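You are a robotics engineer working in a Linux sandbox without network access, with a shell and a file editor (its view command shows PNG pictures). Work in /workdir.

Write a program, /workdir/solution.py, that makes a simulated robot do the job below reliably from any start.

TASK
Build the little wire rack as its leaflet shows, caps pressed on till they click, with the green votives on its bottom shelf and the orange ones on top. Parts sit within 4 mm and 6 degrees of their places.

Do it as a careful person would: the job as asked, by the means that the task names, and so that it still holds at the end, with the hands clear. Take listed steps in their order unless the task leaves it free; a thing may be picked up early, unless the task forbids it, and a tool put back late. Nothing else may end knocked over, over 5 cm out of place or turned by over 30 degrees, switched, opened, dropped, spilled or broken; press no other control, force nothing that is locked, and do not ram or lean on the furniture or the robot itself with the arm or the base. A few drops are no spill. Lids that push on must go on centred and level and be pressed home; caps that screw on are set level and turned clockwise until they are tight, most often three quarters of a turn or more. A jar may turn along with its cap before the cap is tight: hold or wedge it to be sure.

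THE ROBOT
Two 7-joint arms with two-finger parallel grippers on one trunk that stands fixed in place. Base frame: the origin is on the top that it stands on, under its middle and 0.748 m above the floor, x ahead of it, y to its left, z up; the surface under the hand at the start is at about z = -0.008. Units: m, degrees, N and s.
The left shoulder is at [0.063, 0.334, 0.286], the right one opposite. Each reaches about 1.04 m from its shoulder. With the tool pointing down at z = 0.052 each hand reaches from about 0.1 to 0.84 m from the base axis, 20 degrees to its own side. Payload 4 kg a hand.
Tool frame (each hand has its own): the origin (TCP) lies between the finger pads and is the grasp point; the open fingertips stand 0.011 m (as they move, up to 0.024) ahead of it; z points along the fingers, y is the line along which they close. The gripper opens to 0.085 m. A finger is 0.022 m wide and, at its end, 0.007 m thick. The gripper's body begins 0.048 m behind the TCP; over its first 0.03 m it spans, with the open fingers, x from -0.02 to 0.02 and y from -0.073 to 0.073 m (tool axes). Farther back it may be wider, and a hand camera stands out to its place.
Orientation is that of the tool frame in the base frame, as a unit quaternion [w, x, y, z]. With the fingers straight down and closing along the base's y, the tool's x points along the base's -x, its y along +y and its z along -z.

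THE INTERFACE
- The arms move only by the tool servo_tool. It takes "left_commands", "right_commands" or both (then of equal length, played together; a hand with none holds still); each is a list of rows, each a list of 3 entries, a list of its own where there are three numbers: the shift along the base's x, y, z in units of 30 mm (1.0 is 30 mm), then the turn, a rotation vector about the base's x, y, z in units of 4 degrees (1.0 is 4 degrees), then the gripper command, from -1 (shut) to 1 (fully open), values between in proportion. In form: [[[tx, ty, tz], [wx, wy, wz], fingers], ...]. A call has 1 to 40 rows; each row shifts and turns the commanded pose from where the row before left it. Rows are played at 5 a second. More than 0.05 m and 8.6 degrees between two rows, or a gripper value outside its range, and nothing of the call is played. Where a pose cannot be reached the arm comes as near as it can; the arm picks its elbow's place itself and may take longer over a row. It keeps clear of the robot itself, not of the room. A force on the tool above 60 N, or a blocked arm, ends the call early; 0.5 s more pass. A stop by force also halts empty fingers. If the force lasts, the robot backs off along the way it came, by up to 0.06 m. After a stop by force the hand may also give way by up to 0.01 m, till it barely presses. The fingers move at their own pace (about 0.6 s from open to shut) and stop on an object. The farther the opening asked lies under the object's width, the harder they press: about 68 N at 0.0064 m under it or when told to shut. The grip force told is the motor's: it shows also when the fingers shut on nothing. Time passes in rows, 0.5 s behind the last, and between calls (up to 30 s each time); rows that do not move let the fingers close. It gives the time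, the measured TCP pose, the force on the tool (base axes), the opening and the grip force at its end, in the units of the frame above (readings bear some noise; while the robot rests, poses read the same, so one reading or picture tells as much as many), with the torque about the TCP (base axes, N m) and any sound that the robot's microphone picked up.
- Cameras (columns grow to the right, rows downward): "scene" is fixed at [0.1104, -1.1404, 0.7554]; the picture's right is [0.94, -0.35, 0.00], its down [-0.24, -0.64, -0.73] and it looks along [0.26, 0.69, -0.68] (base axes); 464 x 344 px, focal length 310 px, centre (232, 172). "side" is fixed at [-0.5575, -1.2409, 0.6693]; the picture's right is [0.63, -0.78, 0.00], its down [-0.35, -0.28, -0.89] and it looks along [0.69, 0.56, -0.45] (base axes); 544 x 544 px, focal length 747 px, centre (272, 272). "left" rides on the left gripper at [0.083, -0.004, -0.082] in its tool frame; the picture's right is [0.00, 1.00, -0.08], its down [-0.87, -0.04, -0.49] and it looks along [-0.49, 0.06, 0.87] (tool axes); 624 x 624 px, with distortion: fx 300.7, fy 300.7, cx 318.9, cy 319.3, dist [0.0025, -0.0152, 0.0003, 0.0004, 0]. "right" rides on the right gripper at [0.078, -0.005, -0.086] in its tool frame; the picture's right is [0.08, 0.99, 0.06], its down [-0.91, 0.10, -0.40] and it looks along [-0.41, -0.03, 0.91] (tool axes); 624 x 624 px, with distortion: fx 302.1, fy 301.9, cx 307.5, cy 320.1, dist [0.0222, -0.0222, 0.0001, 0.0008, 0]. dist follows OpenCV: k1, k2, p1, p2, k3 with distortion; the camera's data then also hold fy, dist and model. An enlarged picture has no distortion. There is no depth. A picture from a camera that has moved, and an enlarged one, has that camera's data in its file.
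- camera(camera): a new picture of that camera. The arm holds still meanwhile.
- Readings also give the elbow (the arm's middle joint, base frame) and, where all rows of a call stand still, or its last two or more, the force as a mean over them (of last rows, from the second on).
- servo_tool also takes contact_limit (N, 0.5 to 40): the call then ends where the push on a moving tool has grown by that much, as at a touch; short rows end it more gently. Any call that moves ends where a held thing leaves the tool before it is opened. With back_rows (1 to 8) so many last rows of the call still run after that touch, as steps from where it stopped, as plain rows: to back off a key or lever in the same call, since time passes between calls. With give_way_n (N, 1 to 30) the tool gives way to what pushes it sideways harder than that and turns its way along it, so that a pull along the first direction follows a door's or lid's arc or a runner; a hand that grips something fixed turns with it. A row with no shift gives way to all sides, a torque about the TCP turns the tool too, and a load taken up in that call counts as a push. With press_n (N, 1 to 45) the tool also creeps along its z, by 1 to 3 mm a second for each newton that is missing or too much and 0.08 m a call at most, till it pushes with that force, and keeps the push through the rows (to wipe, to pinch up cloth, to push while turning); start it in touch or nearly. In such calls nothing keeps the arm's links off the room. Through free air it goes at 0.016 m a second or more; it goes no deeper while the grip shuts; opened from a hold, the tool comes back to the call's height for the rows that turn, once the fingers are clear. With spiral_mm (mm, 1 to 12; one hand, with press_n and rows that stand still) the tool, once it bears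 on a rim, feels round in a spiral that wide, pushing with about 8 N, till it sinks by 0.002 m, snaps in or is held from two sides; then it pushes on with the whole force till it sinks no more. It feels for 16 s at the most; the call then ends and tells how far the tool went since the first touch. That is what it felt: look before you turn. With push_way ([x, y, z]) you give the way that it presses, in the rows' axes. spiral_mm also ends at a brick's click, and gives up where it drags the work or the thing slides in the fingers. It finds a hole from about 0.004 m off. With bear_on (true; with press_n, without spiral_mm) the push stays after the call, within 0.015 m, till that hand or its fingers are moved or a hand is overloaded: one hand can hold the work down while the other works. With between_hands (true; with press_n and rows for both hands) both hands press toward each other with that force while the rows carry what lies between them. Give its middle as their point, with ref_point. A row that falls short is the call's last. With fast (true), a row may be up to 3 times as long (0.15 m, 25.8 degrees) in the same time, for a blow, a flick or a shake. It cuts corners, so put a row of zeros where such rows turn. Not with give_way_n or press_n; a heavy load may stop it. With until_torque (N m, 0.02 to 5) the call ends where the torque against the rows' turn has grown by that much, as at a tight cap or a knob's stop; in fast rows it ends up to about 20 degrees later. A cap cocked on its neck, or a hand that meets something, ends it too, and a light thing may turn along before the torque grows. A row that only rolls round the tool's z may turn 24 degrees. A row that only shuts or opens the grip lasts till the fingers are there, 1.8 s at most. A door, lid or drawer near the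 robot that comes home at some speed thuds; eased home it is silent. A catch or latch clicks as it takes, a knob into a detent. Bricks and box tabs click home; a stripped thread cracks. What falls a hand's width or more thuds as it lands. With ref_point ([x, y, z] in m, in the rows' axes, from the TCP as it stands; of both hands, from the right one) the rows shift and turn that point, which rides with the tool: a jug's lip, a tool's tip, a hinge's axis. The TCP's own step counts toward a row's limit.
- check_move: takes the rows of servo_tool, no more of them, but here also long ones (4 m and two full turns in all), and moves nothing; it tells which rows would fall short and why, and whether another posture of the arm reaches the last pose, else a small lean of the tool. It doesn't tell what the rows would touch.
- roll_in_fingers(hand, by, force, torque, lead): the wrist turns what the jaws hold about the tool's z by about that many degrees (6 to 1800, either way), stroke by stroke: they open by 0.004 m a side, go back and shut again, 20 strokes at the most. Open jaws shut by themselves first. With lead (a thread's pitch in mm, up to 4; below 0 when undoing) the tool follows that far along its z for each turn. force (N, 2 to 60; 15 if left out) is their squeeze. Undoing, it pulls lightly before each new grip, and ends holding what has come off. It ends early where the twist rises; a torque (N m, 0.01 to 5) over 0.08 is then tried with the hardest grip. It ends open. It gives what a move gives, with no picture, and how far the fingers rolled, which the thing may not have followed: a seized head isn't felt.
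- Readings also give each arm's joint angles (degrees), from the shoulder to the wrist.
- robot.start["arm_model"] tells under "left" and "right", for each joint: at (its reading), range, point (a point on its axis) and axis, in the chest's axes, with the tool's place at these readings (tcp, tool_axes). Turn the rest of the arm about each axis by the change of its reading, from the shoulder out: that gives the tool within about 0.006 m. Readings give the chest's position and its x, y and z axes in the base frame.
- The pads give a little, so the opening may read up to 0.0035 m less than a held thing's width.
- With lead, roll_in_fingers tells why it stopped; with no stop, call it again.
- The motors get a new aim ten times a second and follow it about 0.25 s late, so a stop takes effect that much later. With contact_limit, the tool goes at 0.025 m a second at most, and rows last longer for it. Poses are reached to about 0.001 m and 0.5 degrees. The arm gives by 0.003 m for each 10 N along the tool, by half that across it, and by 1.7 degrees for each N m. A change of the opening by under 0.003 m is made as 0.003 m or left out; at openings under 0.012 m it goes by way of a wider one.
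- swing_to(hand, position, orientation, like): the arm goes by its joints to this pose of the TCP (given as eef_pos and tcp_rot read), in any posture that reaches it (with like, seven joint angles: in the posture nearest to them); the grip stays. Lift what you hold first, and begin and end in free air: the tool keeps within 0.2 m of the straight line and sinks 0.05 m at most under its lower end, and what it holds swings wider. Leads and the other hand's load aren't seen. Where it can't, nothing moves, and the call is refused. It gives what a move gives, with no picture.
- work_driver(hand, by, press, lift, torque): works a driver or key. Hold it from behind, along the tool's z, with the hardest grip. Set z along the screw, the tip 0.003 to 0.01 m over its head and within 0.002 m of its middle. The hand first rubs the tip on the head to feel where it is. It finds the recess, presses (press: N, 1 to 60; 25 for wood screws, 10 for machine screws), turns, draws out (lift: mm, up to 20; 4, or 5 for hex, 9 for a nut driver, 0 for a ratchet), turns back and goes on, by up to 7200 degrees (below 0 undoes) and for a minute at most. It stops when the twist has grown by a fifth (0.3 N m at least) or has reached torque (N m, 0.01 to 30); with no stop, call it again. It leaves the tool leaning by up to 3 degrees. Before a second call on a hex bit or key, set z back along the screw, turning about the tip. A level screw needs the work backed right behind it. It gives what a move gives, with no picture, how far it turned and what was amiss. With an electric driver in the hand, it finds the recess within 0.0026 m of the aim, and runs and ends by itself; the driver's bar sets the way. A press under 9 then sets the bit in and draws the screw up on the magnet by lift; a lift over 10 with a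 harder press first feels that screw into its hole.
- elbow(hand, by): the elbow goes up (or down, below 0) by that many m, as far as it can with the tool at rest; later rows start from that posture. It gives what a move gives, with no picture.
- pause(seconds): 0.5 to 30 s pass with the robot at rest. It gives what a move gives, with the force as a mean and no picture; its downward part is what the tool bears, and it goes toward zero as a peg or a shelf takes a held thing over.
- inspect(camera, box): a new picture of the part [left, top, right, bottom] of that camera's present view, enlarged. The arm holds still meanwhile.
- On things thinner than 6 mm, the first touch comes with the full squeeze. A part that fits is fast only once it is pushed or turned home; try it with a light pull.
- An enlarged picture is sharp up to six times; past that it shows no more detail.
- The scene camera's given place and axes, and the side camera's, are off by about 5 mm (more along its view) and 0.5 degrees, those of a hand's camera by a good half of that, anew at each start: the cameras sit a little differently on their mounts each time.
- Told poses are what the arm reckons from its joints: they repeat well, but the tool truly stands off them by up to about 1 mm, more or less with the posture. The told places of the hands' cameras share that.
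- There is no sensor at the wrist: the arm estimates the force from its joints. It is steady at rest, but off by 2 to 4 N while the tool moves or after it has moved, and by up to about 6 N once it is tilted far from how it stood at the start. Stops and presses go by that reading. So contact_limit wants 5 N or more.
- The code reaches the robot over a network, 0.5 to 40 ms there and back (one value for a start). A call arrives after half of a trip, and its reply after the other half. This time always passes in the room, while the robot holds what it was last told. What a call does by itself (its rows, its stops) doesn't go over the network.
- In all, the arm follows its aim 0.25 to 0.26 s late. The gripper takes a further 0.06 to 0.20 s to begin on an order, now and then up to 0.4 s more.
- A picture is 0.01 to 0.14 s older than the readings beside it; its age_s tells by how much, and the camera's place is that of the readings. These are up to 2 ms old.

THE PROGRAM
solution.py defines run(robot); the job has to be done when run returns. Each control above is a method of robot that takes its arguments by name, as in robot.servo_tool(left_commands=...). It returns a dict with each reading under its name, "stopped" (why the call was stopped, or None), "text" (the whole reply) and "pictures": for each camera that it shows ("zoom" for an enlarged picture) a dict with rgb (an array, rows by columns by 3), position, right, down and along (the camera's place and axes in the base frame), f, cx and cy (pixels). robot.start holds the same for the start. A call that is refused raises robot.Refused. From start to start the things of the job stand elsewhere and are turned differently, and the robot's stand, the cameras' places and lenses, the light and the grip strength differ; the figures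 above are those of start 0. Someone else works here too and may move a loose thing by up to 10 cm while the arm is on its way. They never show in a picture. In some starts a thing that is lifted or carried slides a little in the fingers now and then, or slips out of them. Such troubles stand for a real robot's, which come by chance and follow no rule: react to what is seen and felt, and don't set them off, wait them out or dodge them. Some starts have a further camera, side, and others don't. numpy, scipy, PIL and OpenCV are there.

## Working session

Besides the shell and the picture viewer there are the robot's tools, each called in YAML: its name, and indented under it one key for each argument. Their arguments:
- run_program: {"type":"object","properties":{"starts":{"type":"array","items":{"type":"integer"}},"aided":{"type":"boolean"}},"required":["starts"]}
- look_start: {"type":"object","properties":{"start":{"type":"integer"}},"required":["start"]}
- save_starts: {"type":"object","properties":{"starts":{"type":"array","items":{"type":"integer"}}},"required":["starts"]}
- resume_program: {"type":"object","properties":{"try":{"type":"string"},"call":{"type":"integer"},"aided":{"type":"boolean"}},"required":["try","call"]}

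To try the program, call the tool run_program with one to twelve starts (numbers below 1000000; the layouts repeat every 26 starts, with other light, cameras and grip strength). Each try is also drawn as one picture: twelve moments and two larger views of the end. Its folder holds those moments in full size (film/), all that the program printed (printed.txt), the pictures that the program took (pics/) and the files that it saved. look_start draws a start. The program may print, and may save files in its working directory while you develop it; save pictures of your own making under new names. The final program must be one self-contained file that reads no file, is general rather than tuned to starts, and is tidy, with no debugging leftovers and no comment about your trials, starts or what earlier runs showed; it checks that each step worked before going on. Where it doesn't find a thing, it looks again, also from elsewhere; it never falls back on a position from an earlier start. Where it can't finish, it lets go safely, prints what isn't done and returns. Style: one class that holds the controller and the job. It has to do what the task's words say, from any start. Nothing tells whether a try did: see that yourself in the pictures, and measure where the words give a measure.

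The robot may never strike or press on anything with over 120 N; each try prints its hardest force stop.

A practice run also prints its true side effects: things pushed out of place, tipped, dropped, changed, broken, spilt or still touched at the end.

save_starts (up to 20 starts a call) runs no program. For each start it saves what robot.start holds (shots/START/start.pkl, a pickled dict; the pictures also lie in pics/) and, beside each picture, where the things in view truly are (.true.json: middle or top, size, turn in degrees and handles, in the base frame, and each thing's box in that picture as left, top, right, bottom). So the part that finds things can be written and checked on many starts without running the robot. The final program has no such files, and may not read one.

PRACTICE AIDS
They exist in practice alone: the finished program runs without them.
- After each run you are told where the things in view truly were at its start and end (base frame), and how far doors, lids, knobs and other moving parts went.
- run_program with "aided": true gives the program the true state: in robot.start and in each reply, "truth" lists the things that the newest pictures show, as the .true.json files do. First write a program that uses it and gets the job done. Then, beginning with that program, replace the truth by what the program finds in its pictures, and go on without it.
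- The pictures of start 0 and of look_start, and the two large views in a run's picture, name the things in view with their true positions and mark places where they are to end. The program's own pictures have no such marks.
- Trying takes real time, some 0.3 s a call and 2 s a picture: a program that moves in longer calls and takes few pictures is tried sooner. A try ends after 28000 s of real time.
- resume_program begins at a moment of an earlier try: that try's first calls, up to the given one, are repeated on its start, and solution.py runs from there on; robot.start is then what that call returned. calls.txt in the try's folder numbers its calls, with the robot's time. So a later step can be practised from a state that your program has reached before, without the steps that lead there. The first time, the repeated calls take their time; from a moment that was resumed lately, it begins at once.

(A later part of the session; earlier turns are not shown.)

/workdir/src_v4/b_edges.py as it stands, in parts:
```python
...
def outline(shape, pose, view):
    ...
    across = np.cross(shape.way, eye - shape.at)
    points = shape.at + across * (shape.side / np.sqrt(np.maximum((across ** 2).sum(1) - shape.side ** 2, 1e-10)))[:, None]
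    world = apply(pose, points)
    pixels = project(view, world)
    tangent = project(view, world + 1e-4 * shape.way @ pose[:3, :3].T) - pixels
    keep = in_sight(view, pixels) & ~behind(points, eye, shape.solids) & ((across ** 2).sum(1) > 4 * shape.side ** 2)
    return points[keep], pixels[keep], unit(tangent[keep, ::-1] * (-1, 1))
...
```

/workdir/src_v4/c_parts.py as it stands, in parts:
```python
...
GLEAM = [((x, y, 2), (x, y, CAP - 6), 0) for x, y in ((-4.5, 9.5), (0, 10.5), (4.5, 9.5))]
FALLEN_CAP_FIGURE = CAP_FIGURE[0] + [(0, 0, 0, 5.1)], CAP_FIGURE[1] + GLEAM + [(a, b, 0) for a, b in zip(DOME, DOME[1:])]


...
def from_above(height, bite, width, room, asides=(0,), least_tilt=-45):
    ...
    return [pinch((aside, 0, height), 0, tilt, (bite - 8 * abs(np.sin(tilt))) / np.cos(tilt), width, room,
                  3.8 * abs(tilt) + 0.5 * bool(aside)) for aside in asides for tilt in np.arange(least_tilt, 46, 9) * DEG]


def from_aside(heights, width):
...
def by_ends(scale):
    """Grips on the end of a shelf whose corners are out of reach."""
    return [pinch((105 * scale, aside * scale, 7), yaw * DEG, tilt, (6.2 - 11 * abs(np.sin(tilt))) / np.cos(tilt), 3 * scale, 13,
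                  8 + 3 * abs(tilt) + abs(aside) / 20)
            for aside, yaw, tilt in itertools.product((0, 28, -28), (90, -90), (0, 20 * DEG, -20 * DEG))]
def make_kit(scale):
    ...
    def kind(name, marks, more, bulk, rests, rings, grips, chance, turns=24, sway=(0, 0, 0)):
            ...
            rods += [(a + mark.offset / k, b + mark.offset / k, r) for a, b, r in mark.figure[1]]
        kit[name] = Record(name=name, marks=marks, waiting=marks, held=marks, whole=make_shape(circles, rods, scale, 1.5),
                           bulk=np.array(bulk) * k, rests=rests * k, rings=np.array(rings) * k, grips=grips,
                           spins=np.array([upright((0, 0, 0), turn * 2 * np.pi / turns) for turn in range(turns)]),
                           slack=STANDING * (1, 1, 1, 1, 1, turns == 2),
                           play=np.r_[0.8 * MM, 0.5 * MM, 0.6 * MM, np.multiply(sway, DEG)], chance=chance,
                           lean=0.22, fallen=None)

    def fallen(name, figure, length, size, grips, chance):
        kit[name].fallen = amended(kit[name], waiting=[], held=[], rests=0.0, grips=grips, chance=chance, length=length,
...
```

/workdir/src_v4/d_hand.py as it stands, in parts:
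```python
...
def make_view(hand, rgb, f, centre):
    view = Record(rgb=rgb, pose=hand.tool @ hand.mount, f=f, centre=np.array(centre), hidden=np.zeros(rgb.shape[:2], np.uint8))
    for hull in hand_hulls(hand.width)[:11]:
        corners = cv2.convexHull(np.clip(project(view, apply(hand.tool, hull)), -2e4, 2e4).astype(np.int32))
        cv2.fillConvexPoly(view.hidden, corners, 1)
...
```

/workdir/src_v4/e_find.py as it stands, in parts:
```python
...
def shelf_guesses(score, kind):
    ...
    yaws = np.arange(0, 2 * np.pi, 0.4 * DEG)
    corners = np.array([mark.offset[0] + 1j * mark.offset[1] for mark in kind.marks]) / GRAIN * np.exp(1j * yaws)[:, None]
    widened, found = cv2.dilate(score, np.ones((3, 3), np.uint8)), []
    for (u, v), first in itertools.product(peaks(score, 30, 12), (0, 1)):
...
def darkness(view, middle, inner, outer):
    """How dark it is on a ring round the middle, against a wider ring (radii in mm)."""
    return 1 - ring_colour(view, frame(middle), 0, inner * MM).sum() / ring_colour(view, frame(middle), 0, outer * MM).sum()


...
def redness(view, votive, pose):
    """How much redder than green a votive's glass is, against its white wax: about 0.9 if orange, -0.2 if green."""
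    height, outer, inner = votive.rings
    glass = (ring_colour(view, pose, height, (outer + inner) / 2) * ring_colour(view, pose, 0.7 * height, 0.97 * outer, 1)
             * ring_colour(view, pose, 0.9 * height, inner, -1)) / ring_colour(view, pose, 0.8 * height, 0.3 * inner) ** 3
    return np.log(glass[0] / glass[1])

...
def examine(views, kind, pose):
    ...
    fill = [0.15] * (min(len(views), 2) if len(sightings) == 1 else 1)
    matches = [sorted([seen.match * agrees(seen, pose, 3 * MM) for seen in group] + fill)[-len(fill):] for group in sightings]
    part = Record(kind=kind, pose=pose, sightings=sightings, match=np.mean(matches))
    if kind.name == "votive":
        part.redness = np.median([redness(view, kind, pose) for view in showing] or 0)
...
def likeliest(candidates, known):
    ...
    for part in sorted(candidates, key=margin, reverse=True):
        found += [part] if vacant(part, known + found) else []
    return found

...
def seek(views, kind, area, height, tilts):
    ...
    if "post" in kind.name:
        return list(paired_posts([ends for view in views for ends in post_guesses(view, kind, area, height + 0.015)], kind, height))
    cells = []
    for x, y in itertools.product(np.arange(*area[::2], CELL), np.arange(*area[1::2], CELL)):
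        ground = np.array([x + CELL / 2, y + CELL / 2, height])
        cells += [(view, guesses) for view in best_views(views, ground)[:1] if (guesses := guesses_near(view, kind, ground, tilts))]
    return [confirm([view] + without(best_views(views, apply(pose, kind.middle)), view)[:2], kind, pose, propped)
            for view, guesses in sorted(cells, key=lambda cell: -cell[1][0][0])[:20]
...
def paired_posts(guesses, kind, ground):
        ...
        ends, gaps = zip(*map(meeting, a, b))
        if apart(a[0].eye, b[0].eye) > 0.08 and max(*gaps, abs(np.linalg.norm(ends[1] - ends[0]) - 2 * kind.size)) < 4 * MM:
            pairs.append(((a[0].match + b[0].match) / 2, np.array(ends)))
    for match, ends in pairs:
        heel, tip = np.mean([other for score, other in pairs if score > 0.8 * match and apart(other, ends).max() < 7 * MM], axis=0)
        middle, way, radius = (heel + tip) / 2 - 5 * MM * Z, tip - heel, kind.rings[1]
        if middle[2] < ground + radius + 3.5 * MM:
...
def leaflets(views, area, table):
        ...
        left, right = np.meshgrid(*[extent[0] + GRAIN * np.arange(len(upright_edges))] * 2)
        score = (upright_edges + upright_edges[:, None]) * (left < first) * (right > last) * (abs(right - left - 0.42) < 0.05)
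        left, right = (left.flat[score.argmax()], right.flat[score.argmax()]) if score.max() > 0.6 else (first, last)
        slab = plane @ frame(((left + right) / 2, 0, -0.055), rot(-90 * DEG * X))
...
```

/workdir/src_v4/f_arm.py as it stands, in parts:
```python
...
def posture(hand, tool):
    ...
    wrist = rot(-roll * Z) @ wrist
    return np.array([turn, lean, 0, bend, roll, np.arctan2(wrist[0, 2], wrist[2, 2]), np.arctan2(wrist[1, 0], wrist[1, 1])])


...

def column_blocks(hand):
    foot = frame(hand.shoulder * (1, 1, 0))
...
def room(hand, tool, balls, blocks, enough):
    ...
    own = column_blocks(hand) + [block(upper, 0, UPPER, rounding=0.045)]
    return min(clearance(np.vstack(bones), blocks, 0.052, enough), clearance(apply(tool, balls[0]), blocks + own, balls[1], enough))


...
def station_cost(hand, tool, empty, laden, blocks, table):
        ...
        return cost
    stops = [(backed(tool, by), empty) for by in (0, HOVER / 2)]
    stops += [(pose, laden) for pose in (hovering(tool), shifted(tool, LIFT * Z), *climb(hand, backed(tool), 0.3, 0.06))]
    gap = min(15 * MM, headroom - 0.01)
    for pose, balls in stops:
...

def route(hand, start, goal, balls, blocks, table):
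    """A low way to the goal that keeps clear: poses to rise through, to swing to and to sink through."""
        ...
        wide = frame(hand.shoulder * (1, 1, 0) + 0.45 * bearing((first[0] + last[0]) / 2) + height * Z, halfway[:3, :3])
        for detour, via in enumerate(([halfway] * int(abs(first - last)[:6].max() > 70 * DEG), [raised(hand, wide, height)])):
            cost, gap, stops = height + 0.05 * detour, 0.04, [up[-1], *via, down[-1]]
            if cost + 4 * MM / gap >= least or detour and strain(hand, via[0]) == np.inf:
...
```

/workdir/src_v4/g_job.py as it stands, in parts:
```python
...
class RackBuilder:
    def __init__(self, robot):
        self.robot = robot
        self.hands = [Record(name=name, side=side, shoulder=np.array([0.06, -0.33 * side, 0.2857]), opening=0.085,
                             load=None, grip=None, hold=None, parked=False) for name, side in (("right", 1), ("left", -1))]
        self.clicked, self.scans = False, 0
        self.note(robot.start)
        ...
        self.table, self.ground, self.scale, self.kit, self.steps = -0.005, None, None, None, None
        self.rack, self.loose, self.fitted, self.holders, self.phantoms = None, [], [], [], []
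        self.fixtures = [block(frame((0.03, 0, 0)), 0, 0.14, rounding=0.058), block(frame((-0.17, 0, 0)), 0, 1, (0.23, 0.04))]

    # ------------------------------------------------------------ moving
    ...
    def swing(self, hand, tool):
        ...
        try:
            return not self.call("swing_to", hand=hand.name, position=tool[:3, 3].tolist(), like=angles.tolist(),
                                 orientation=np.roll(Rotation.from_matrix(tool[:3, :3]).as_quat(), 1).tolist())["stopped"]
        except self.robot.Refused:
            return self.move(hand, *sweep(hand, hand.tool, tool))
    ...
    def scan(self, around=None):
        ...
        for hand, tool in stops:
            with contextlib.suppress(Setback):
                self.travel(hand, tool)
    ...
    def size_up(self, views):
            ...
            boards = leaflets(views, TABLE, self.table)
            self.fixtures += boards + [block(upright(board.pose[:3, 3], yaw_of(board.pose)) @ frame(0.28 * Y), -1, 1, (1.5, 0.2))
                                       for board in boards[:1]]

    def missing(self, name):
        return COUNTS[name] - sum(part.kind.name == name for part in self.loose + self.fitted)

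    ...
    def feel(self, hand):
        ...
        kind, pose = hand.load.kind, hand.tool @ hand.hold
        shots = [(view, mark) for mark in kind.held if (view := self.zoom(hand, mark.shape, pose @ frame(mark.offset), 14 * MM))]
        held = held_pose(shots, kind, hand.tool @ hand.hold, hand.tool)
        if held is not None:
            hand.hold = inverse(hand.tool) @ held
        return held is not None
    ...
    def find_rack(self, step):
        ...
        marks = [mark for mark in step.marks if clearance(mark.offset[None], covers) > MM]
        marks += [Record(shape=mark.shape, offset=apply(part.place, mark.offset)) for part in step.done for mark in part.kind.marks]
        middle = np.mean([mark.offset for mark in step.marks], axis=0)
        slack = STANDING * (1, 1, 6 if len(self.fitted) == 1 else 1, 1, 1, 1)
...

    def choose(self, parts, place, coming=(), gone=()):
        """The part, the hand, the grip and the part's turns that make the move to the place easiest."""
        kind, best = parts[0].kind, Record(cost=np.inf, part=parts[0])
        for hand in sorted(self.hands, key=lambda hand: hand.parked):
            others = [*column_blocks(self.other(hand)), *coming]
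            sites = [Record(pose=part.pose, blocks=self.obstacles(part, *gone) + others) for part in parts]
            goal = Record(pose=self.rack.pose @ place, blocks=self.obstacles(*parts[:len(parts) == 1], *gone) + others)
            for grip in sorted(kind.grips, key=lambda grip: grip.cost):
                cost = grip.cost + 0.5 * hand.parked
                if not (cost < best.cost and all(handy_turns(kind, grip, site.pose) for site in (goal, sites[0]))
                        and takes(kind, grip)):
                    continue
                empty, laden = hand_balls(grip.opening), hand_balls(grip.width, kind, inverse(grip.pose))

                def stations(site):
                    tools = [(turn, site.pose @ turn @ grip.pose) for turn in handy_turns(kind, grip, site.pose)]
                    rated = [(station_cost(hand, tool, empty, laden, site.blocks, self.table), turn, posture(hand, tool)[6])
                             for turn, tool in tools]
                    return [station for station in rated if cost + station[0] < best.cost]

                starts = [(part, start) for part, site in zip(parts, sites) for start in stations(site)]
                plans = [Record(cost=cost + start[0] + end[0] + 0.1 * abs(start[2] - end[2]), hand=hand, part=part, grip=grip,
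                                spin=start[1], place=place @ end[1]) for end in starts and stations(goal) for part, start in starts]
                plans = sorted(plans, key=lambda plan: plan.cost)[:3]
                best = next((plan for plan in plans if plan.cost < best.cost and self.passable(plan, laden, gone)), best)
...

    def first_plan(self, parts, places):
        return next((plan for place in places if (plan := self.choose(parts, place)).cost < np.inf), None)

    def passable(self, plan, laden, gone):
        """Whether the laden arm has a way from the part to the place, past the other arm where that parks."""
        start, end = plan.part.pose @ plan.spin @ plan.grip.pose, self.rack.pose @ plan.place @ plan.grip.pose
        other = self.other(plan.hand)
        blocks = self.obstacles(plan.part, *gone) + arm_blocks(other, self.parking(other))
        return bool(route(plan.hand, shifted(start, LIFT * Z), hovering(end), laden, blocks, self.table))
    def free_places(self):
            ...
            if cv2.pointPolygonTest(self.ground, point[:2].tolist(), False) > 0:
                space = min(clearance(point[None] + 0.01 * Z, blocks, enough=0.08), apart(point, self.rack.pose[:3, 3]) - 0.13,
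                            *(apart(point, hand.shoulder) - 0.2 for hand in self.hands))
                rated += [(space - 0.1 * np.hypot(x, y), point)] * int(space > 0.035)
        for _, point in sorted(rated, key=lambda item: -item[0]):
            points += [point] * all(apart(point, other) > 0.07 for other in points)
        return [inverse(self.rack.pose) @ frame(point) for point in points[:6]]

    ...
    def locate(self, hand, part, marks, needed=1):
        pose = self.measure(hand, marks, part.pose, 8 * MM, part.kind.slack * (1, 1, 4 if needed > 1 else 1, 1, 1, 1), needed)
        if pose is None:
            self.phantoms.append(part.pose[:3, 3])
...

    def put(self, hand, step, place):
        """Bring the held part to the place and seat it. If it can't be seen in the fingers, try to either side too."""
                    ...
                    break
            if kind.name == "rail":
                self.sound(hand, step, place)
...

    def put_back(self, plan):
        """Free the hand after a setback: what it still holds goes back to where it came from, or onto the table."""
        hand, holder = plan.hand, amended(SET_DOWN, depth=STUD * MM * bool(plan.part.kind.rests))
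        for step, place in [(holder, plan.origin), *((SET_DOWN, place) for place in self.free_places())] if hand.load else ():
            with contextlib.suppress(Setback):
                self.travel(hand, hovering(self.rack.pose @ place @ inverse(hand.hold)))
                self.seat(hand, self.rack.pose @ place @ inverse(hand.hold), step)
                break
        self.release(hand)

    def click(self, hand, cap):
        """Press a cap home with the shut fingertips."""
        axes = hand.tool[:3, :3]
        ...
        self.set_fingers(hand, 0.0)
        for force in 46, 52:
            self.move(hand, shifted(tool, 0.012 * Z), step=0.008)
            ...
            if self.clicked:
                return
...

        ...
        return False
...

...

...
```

```bash
cd /workdir && cat > ed1.py <<'EOF'
from sub import *
B,C,D,E,F,G=['src/'+n+'.py' for n in 'b_edges c_parts d_hand e_find f_arm g_job'.split()]
sub(B,'''    points = shape.at + across * (shape.side / np.sqrt(np.maximum((across ** 2).sum(1) - shape.side ** 2, 1e-10)))[:, None]
''','''    distance = np.linalg.norm(across, axis=1)
    points = shape.at + across * (shape.side / np.sqrt(np.maximum(distance ** 2 - shape.side ** 2, 1e-10)))[:, None]
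''')
sub(B,"((across ** 2).sum(1) > 4 * shape.side ** 2)","(distance > 2 * abs(shape.side))")

sub(C,'''FALLEN_CAP_FIGURE = CAP_FIGURE[0] + [(0, 0, 0, 5.1)], CAP_FIGURE[1] + GLEAM + [(a, b, 0) for a, b in zip(DOME, DOME[1:])]
''','''FALLEN_CAP_FIGURE = (CAP_FIGURE[0] + [(0, 0, 0, 5.1)],
                     CAP_FIGURE[1] + GLEAM + [(a, b, 0) for a, b in zip(DOME, DOME[1:])])
''')
sub(C,'''                  3.8 * abs(tilt) + 0.5 * bool(aside)) for aside in asides for tilt in np.arange(least_tilt, 46, 9) * DEG]
''','''                  3.8 * abs(tilt) + 0.5 * bool(aside))
            for aside in asides for tilt in np.arange(least_tilt, 46, 9) * DEG]
''')
sub(C,'''(6.2 - 11 * abs(np.sin(tilt))) / np.cos(tilt), 3 * scale, 13,
                  8 + 3''','''(6.2 - 11 * abs(np.sin(tilt))) / np.cos(tilt),
                  3 * scale, 13, 8 + 3''')
between(C,'        kit[name] = Record(name=name, marks=marks','    def fallen(','''        kit[name] = Record(
            name=name, marks=marks, waiting=marks, held=marks, whole=make_shape(circles, rods, scale, 1.5),
            bulk=np.array(bulk) * k, rests=rests * k, rings=np.array(rings) * k, grips=grips,
            spins=np.array([upright((0, 0, 0), turn * 2 * np.pi / turns) for turn in range(turns)]),
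            slack=STANDING * (1, 1, 1, 1, 1, turns == 2),
            play=np.r_[0.8 * MM, 0.5 * MM, 0.6 * MM, np.multiply(sway, DEG)], chance=chance, lean=0.22, fallen=None)

''')

sub(D,'''centre=np.array(centre), hidden=np.zeros(rgb.shape[:2], np.uint8))
''','''centre=np.array(centre),
                  hidden=np.zeros(rgb.shape[:2], np.uint8))
''')

sub(E,'''    corners = np.array([mark.offset[0] + 1j * mark.offset[1] for mark in kind.marks]) / GRAIN * np.exp(1j * yaws)[:, None]
''','''    corners = np.outer(np.exp(1j * yaws), [complex(*mark.offset[:2]) / GRAIN for mark in kind.marks])
''')
sub(E,'''    return 1 - ring_colour(view, frame(middle), 0, inner * MM).sum() / ring_colour(view, frame(middle), 0, outer * MM).sum()
''','''    within, around = (ring_colour(view, frame(middle), 0, radius * MM).sum() for radius in (inner, outer))
    return 1 - within / around
''')
between(E,'    glass = (ring_colour(view, pose, height, (outer','    return np.log(glass','''    rim = ring_colour(view, pose, height, (outer + inner) / 2)
    outside = ring_colour(view, pose, 0.7 * height, 0.97 * outer, 1)
    inside = ring_colour(view, pose, 0.9 * height, inner, -1)
    glass = rim * outside * inside / ring_colour(view, pose, 0.8 * height, 0.3 * inner) ** 3
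''')
sub(E,'"""How much redder than green a votive\'s glass is, against its white wax: about 0.9 if orange, -0.2 if green."""',
      '"""The logarithm of how much redder than green a votive\'s glass is, taking its wax for white."""')
sub(E,'''+ fill)[-len(fill):] for group in sightings]
''','''+ fill)[-len(fill):]
               for group in sightings]
''')
sub(E,'''        return list(paired_posts([ends for view in views for ends in post_guesses(view, kind, area, height + 0.015)], kind, height))
''','''        guesses = [ends for view in views for ends in post_guesses(view, kind, area, height + 0.015)]
        return list(paired_posts(guesses, kind, height))
''')
sub(E,'''        cells += [(view, guesses) for view in best_views(views, ground)[:1] if (guesses := guesses_near(view, kind, ground, tilts))]
''','''        for view in best_views(views, ground)[:1]:
            if guesses := guesses_near(view, kind, ground, tilts):
                cells.append((view, guesses))
''')
sub(E,'''        if apart(a[0].eye, b[0].eye) > 0.08 and max(*gaps, abs(np.linalg.norm(ends[1] - ends[0]) - 2 * kind.size)) < 4 * MM:
''','''        misfit = max(*gaps, abs(np.linalg.norm(ends[1] - ends[0]) - 2 * kind.size))
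        if apart(a[0].eye, b[0].eye) > 0.08 and misfit < 4 * MM:
''')
sub(E,'''        heel, tip = np.mean([other for score, other in pairs if score > 0.8 * match and apart(other, ends).max() < 7 * MM], axis=0)
''','''        alike = [other for score, other in pairs if score > 0.8 * match and apart(other, ends).max() < 7 * MM]
        heel, tip = np.mean(alike, axis=0)
''')
sub(E,'''        score = (upright_edges + upright_edges[:, None]) * (left < first) * (right > last) * (abs(right - left - 0.42) < 0.05)
''','''        possible = (left < first) & (right > last) & (abs(right - left - 0.42) < 0.05)
        score = (upright_edges + upright_edges[:, None]) * possible
''')

sub(F,'''    return np.array([turn, lean, 0, bend, roll, np.arctan2(wrist[0, 2], wrist[2, 2]), np.arctan2(wrist[1, 0], wrist[1, 1])])
''','''    pitch, spin = np.arctan2(wrist[0, 2], wrist[2, 2]), np.arctan2(wrist[1, 0], wrist[1, 1])
    return np.array([turn, lean, 0, bend, roll, pitch, spin])
''')
sub(F,'''blocks, 0.052, enough), clearance(apply''','''blocks, 0.052, enough),
               clearance(apply''')
sub(F,'''    stops = [(backed(tool, by), empty) for by in (0, HOVER / 2)]
    stops += [(pose, laden) for pose in (hovering(tool), shifted(tool, LIFT * Z), *climb(hand, backed(tool), 0.3, 0.06))]
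''','''    above = [hovering(tool), shifted(tool, LIFT * Z), *climb(hand, backed(tool), 0.3, 0.06)]
    stops = [(backed(tool, by), empty) for by in (0, HOVER / 2)] + [(pose, laden) for pose in above]
''')
sub(F,'''        for detour, via in enumerate(([halfway] * int(abs(first - last)[:6].max() > 70 * DEG), [raised(hand, wide, height)])):
''','''        direct = [halfway] if abs(first - last)[:6].max() > 70 * DEG else []
        for detour, via in enumerate((direct, [raised(hand, wide, height)])):
''')

sub(G,'''parked=False) for name, side in''','''parked=False)
                      for name, side in''')
sub(G,'''        self.fixtures = [block(frame((0.03, 0, 0)), 0, 0.14, rounding=0.058), block(frame((-0.17, 0, 0)), 0, 1, (0.23, 0.04))]
''','''        self.fixtures = trunk_blocks()
''')
sub(F,'''def column_blocks(hand):''','''def trunk_blocks():
    return [block(frame((0.03, 0, 0)), 0, 0.14, rounding=0.058), block(frame((-0.17, 0, 0)), 0, 1, (0.23, 0.04))]


def column_blocks(hand):''')
between(G,'''        try:
            return not self.call("swing_to"''','        except self.robot.Refused:','''        quaternion = np.roll(Rotation.from_matrix(tool[:3, :3]).as_quat(), 1)
        try:
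            return not self.call("swing_to", hand=hand.name, position=tool[:3, 3].tolist(),
                                 orientation=quaternion.tolist(), like=angles.tolist())["stopped"]
''')
between(G,'''            self.fixtures += boards + [block''','''
    def missing''','''            walls = [upright(board.pose[:3, 3], yaw_of(board.pose)) @ frame(0.28 * Y) for board in boards[:1]]
            self.fixtures += boards + [block(wall, -1, 1, (1.5, 0.2)) for wall in walls]
''')
between(G,'''        shots = [(view, mark) for mark in kind.held if''','''        if held is not None''','''        shots = [(view, mark) for mark in kind.held
                 if (view := self.zoom(hand, mark.shape, pose @ frame(mark.offset), 14 * MM))]
        held = held_pose(shots, kind, hand.tool @ hand.hold, hand.tool)
''')
sub(G,'''offset=apply(part.place, mark.offset)) for part in step.done''','''offset=apply(part.place, mark.offset))
                  for part in step.done''')
sub(G,'''enough=0.08), apart(point, self.rack.pose[:3, 3]) - 0.13,
''','''enough=0.08),
                            apart(point, self.rack.pose[:3, 3]) - 0.13,
''')
sub(G,'''                rated += [(space - 0.1 * np.hypot(x, y), point)] * int(space > 0.035)
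''','''                if space > 0.035:
                    rated.append((space - 0.1 * np.hypot(x, y), point))
''')
sub(G,'''            points += [point] * all(apart(point, other) > 0.07 for other in points)
''','''            if all(apart(point, other) > 0.07 for other in points):
                points.append(point)
''')
sub(E,'''        found += [part] if vacant(part, known + found) else []
''','''        if vacant(part, known + found):
            found.append(part)
''')
sub(G,'''        pose = self.measure(hand, marks, part.pose, 8 * MM, part.kind.slack * (1, 1, 4 if needed > 1 else 1, 1, 1, 1), needed)
''','''        slack = part.kind.slack * (1, 1, 4 if needed > 1 else 1, 1, 1, 1)
        pose = self.measure(hand, marks, part.pose, 8 * MM, slack, needed)
''')
between(G,'''    def put(self, hand, step, place):''','''            if kind.name == "rail":''','''    def aim(self, hand, step, place):
        """Measure where the rack stands from just over the place, by a pin or socket that is to take the held part."""
        footprint, ahead = blocks_of(Record(kind=hand.load.kind, pose=place)), apply(hand.tool, 0.08 * X)
        seats = [mark for mark in step.marks if clearance(mark.offset[None], footprint) < MM]
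        for mark in sorted(seats, key=lambda mark: apart(apply(self.rack.pose, mark.offset), ahead))[:2]:
            pose = self.measure(hand, [mark], self.rack.pose, 6 * MM, STANDING * (1, 1, 0, 0, 0, 0))
            if pose is not None:
                self.set_rack(pose)
                return

    def put(self, hand, step, place):
        """Bring the held part to the place and seat it. If it can't be seen in the fingers, try to either side too."""
        kind = hand.load.kind
        distance = 0.1 if kind.name == "shelf" else 0.065
        for aside in 0, 5 * MM, -5 * MM:
            self.travel(hand, hovering(self.rack.pose @ place @ inverse(hand.hold), distance))
            seen = self.feel(hand)
            self.aim(hand, step, place)
''')
between(G,'''        hand, holder = plan.hand, amended(SET_DOWN''','''            with contextlib''','''        hand, spots = plan.hand, []
        if hand.load:
            holder = amended(SET_DOWN, depth=STUD * MM if plan.part.kind.rests else 0.0)
            spots = [(holder, plan.origin)] + [(SET_DOWN, place) for place in self.free_places()]
        for step, place in spots:
''')
between(G,'''        for turn in (0, 90, 45) if len(part.kind.spins)''','''                if sits(''','''        marks = part.kind.marks
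        for turn in (0, 90, 45) if len(part.kind.spins) > 2 else (90, 45):
            with contextlib.suppress(Setback):
                pose = self.look_at(hand, part, marks, turn) if turn else self.locate(hand, part, marks)
''')
between(G,'''        coming = blocks_of(*(Record(kind=self.kit''','''
    def clear_site''','''        coming = [Record(kind=self.kit[step.name], pose=self.rack.pose @ seat)
                  for step in steps for seat in step.places]
        gone = [other for step in steps for other in self.waiting_for(step)]
        return min(self.choose([part], place, blocks_of(*coming), gone).cost, 100)
''')
between(G,'''                near = [part for part in self.waiting_for(step) if apart''','''                plan = shut_in''','''                shut_in = [part for part in self.waiting_for(step)
                           if apart(part.pose[:3, 3], self.rack.pose[:3, 3]) < 0.25
                           and self.cost_later(part, frame(0.24 * Z), self.steps[:5]) > 4]
''')

between(G,'''    def choose(self, parts''','''    def first_plan''','''    def choose(self, parts, place, coming=(), gone=()):
        """The part, the hand, the grip and the part's turns that make the move to the place easiest."""
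        kind, best = parts[0].kind, Record(cost=np.inf)
        leaving = parts if len(parts) == 1 else []
        for hand in sorted(self.hands, key=lambda hand: hand.parked):
            others = [*column_blocks(self.other(hand)), *coming]
            sites = [Record(part=part, pose=part.pose, blocks=self.obstacles(part, *gone) + others) for part in parts]
            goal = Record(pose=self.rack.pose @ place, blocks=self.obstacles(*leaving, *gone) + others)
            for grip in sorted(kind.grips, key=lambda grip: grip.cost):
                cost = grip.cost + 0.5 * hand.parked
                if not (cost < best.cost and all(handy_turns(kind, grip, site.pose) for site in (goal, sites[0]))
                        and takes(kind, grip)):
                    continue
                starts = stations(hand, kind, grip, sites, self.table, best.cost - cost)
                ends = starts and stations(hand, kind, grip, [goal], self.table, best.cost - cost)
                plans = [Record(cost=cost + start.cost + end.cost + 0.1 * abs(start.wrist - end.wrist), hand=hand,
                                part=start.site.part, grip=grip, spin=start.turn, place=place @ end.turn)
                         for end in ends for start in starts]
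                for plan in sorted(plans, key=lambda plan: plan.cost)[:3]:
                    if plan.cost < best.cost and self.passable(plan, gone):
                        best = plan
        return best

''')
sub(G,'def passable(self, plan, laden, gone):','def passable(self, plan, gone):')
sub(G,'''        other = self.other(plan.hand)
        blocks''','''        other, laden = self.other(plan.hand), hand_balls(plan.grip.width, plan.part.kind, inverse(plan.grip.pose))
        blocks''')
sub(F,'''def route(hand''','''def stations(hand, kind, grip, sites, table, budget):
    """The ways for the hand to hold a part in this grip at the sites, as far as they cost less than the budget."""
    empty, laden, found = hand_balls(grip.opening), hand_balls(grip.width, kind, inverse(grip.pose)), []
    for site in sites:
        for turn in handy_turns(kind, grip, site.pose):
            tool = site.pose @ turn @ grip.pose
            cost = station_cost(hand, tool, empty, laden, site.blocks, table)
            if cost < budget:
                found.append(Record(site=site, turn=turn, cost=cost, wrist=posture(hand, tool)[6]))
    return found


def route(hand''')
EOF
python ed1.py && sh mk.sh && awk 'length>120{print FILENAME":"FNR":"length": "$0}' src/*.py; cat p1.py | head -40
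```

```text
# offline dry run of the planner on found/*.pkl
from dev import *
class Dry(RackBuilder):
    def __init__(s,n):
        F=pickle.load(open(f'found/{n}.pkl','rb'));st=pickle.load(open(f'shots/{n}/start.pkl','rb'))
        super().__init__(Record(start=st));s.scale,s.table=F['scale'],F['table'];s.kit=make_kit(s.scale);s.steps=make_steps(s.scale);s.out=[]
        boards=[Record(**b) for b in F['leaflets']]
        s.fixtures+=boards+[block(upright(b.pose[:3,3],yaw_of(b.pose))@frame(.28*Y),-1,1,(1.5,.2)) for b in boards[:1]]
        G=[np.array(t['centre']) for t in truth(n) if 'green' in t['name']]
        s.loose=[Record(kind=s.kit[k],pose=P,redness=float(min(apart(g,P[:3,3]) for g in G)>.01)) for k,P in F['parts']]
        s.rack=s.loose.pop([p.kind.name for p in s.loose].index('footed shelf'));s.rack.place=np.eye(4);s.fitted=[s.rack]
        [s.note_holder([],p) for p in s.loose];s.ground=cv2.convexHull(np.float32([p.pose[:2,3] for p in s.loose+s.fitted]))
        for h in s.hands: h.tool=s.lookout(h,PARKED[h.name],.34,.42);h.parked=h.side<0
    def move(s,h,*P,**k):
        if P: h.tool=P[-1]
        return True
    def swing(s,h,T): h.tool=T;return True
    def find_rack(s,st): s.look_from_above(s.rack.pose,np.mean([m.offset for m in st.marks],0),s.hands)
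    def locate(s,h,p,*a): return p.pose
    def carry(s,P,st=None):
        h,part=P.hand,P.part;tag=part.kind.name[:3]+'>'*(not st)
        A=part.pose@P.spin@P.grip.pose;B=s.rack.pose@P.place@P.grip.pose;e=hand_balls(P.grip.opening)
        g=[room(h,A,e,s.obstacles(part),.02)/MM,room(h,B,e,s.obstacles(part),.02)/MM];t=180-tilt_of(A)/DEG
        if t>1 or min(g)<5 or h.side<0 or not st or 'she' in tag: s.out.append(f'{tag}{"L"*(h.side<0)}:{t:.0f}/{g[0]:.0f}/{g[1]:.0f}'+(f'/c{P.grip.cost:.0f}' if 'she' in tag else ''))
        h.width=P.grip.opening
        try:
            if len(part.kind.spins)==2: s.look_at(h,part,part.kind.waiting)
            s.travel(h,backed(A));h.load,h.hold,h.tool=part,inverse(P.grip.pose),shifted(A,LIFT*Z);s.travel(h,hovering(B,.1 if 'she' in tag else .065))
        except Setback as e: s.out.append(f'**{tag} {e}**')
        h.load=None;part.place=P.place;part.pose=s.rack.pose@P.place
        return True
if __name__=='__main__':
  for n in map(int,sys.argv[1:]):
    t=time.time();d=Dry(n)
    try: d.clear_site();d.assemble()
    except Setback as e: d.out.append(f'**{e}**')
    print(n,'%.0fs'%(time.time()-t),*[o for o in d.out if 'she' in o or '*' in o or '>' in o],flush=True)
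```

```bash
cd /workdir && cat > ed2.py <<'EOF'
from sub import *
B,C,D,E,F,G=['src/'+n+'.py' for n in 'b_edges c_parts d_hand e_find f_arm g_job'.split()]
sub(G,'''        self.robot = robot
''','''        self.robot, self.troubles = robot, (Setback, robot.Refused, ArithmeticError, ValueError, cv2.error)
''')
sub(G,'''        self.rack, self.loose, self.fitted, self.holders, self.phantoms = None, [], [], [], []
        self.fixtures = trunk_blocks()
''','''        self.rack, self.loose, self.fitted, self.unclicked = None, [], [], 0
        self.fixtures, self.holders, self.phantoms = trunk_blocks(), [], []
''')
between(G,'''    def put_back(self, plan):''','''    def click(''','''    def put_back(self, plan):
        """Set the held part down where it came from, else on a free place, else straight below the hand."""
        hand, holder = plan.hand, amended(SET_DOWN, depth=STUD * MM if plan.part.kind.rests else 0.0)
        for step, place in (holder, plan.origin), *((SET_DOWN, place) for place in self.free_places()):
            with contextlib.suppress(*self.troubles):
                if hand.load:
                    self.travel(hand, hovering(self.rack.pose @ place @ inverse(hand.hold)))
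                    self.seat(hand, self.rack.pose @ place @ inverse(hand.hold), step)
                return
        self.touch_down(hand, self.table)

''')
sub(G,'''"""Press a cap home with the shut fingertips."""''','''"""Press a cap home with the shut fingertips; tells whether it clicked."""''')
sub(G,'''        for force in 46, 52:''','''        for force in 46, 52, 52:''')
sub(G,'''            if self.clicked:
                return
        raise Setback("a cap did not click")
''','''            if self.clicked:
                break
        return self.clicked
''')
between(G,'''            if part.kind.name == "cap" and step.depth:''','''        self.find_again(part)''','''            snaps = part.kind.name == "cap" and step is not SET_DOWN
            if snaps and (self.clicked or self.click(hand, part)):
                return True
            if part.kind.waiting:
                self.check(hand, part)
                self.unclicked += snaps
                return True
        except self.troubles as trouble:
            print(f"Setback: {trouble}; looking again.")
            if hand.load:
                self.put_back(plan)
            self.release(hand)
''')
between(G,'''    def build(self):''','''

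def run(''','''    def left_undone(self):
        undone = [f"{len(step.places) - len(step.done)} x {' '.join(filter(None, (step.colour, step.name)))} not fitted"
                  for step in self.steps or make_steps(1.0) if len(step.done) < len(step.places)]
        return undone + ([f"{self.unclicked} x cap not heard to click"] if self.unclicked else [])

    def build(self):
        try:
            self.prepare()
            self.assemble()
        except self.troubles as trouble:
            print(f"Stopped: {trouble}.")
        for hand in self.hands:
            with contextlib.suppress(*self.troubles):
                self.release(hand)
                self.park(hand)
        undone = self.left_undone()
        print(f"Not done: {', '.join(undone)}." if undone else "The rack is built and stocked.")
''')
EOF
python ed2.py && sh mk.sh && awk 'length>120{print FILENAME":"FNR":"length": "$0}' src/*.py; (python s6.py 0 13 > s6a.txt 2>&1 &) ; python s6.py 16 24; cat s6a.txt; cat r3.py | head -30
```

```text
Traceback (most recent call last):
  File "/workdir/s6.py", line 11, in <module>
    d=D(n);t=time.time();T=truth(n)
  File "/workdir/s6.py", line 7, in __init__
    st=pickle.load(open(f'shots/{n}/start.pkl','rb'));RackBuilder.__init__(s,Record(start=st));s.V=survey(n)[0];s.out=[];s.rounds=0
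                                                      ~~~~~~~~~~~~~~~~~~~~^^^^^^^^^^^^^^^^^^^^
  File "/workdir/src/g_job.py", line 17, in __init__
    self.robot, self.troubles = robot, (Setback, robot.Refused, ArithmeticError, ValueError, cv2.error)
                                                 ^^^^^^^^^^^^^
AttributeError: 'types.SimpleNamespace' object has no attribute 'Refused'
# plan rescues from cand/N.pkl
from dd import *
import p1
cv2.setNumThreads(1)
class D(p1.Dry):
    def __init__(s,n):
        vars(s).update(vars(state(f'019_start{n}')));s.phantoms=[];s.out=[];s.steps=make_steps(s.scale)
        for p in s.loose+s.fitted: p.kind=s.kit[p.kind.name]
        for h in s.hands: h.tool=s.lookout(h,PARKED[h.name],.34,.42);h.parked=h.side<0;h.load=None
        s.C=[Record(kind=s.kit[k] if up else s.kit[k].fallen,pose=P,match=m) for k,up,P,m,use in pickle.load(open(f'cand/{n}.pkl','rb')) if use]
    def find_again(s,p): s.out.append('NOPLAN')
    def carry(s,P,st=None):
        A=P.part.pose@P.spin@P.grip.pose;B=s.rack.pose@P.place@P.grip.pose
        s.out.append(f'{P.hand.name[0]} c{P.cost:.1f} g{P.grip.cost:.1f} h{P.grip.point[2]:.0f} t{180-tilt_of(A)/DEG:.0f}>{180-tilt_of(B)/DEG:.0f} to{tilt_of(P.place)/DEG:.0f}')
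        P.part.pose=s.rack.pose@P.place
if __name__=='__main__':
  for n in map(int,sys.argv[1:]):
    d=D(n);L=d.loose
    for p in d.C:
        if p.kind.waiting or margin(p)<0: continue
        d.loose=L+[p];d.out=[];t=time.time();c=apply(p.pose,p.kind.middle);t0=tilt_of(p.pose)
        for _ in range(3):
            P=d.righting(p);d.carry(P) if P else d.out.append('NOPLAN');d.out[-1]+=' LEAN'*(p.kind.lean>.3)
            if tilt_of(p.pose)<.1 or 'NOPLAN' in d.out: break
        print(n,p.kind.name,'z%.0f tilt%.0f'%((c[2]-d.table)/MM,t0/DEG),'P%d'%len(d.free_places()),' | '.join(d.out),'%.0fs'%(time.time()-t),flush=True)Traceback (most recent call last):
  File "/workdir/s6.py", line 11, in <module>
    d=D(n);t=time.time();T=truth(n)
  File "/workdir/s6.py", line 7, in __init__
    st=pickle.load(open(f'shots/{n}/start.pkl','rb'));RackBuilder.__init__(s,Record(start=st));s.V=survey(n)[0];s.out=[];s.rounds=0
                                                      ~~~~~~~~~~~~~~~~~~~~^^^^^^^^^^^^^^^^^^^^
  File "/workdir/src/g_job.py", line 17, in __init__
    self.robot, self.troubles = robot, (Setback, robot.Refused, ArithmeticError, ValueError, cv2.error)
                                                 ^^^^^^^^^^^^^
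AttributeError: 'types.SimpleNamespace' object has no attribute 'Refused'
```

```bash
cd /workdir && sed -i 's/Record(start=st)/Record(start=st,Refused=KeyboardInterrupt)/' s6.py p1.py && ((python s6.py 0 13 > s6a.txt 2>&1 &) ; python s6.py 16 24; sleep 5; cat s6a.txt; python r3.py 1 3 2>&1 | tail -20); sh mk.sh final; wc solution.py; grep -n -i -E "debug|trial|start [0-9]|run [0-9]|open\(|pickle" solution.py
```

```text
16 r1 s1.013 fo1 31 e1|sh2 25 e2|lo4 13 e1|sh4 11 e1|vo4 29 e1|ca4 26 e0|ra2 35 e2| HSS 13+22s cap>:27/11/17 cap>:27/18/14 she:0/20/6/c0 she:0/20/6/c0
24 r1 s0.954 fo1 19 e0|sh2 26 e1|lo4 17 e1|sh4 17 e1|vo4 28 e1|ca4 29 e0|ra2 38 e1| HSS 13+22s she:0/18/5/c0 she:0/20/5/c1
0 r1 s1.030 fo1 30 e0|sh2 28 e1|lo4 12 e1|sh4 10 e1|vo4 33 e1|ca4 30 e0|ra2 37 e1| HSS 13+15s cap>:27/18/20 she:0/20/6/c0 she:0/20/6/c0
13 r1 s1.038 fo1 18 e0|sh2 28 e1|lo4 22 e1|sh4 21 e1|vo4 27 e1|ca4 24 e0|ra2 31 e0| HSS 12+19s sheL:0/12/20/c8 sheL:0/20/6/c0
1 long post z8 tilt90 P6 r c5.4 g3.1 h107 t30>60 to0 0s
1 long post z17 tilt102 P6 l c4.7 g0.0 h46 t57>45 to0 1s
1 short post z24 tilt71 P6 r c6.4 g0.0 h17 t11>60 to0 1s
1 votive z42 tilt90 P6 r c2.3 g0.0 h39 t30>60 to0 1s
1 cap z10 tilt90 P6 r c1.7 g0.0 h14 t15>15 to90 | l c5.7 g0.5 h14 t30>60 to0 3s
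3 long post z8 tilt90 P6 r c4.8 g3.1 h112 t30>60 to0 1s
3 long post z29 tilt90 P6 r c5.8 g0.0 h48 t30>60 to0 1s
3 short post z8 tilt90 P6 NOPLAN LEAN | NOPLAN LEAN | NOPLAN LEAN 54s
3 cap z11 tilt90 P6 r c8.1 g0.5 h15 t30>60 to0 1s
  1919  13033 100604 solution.py
```

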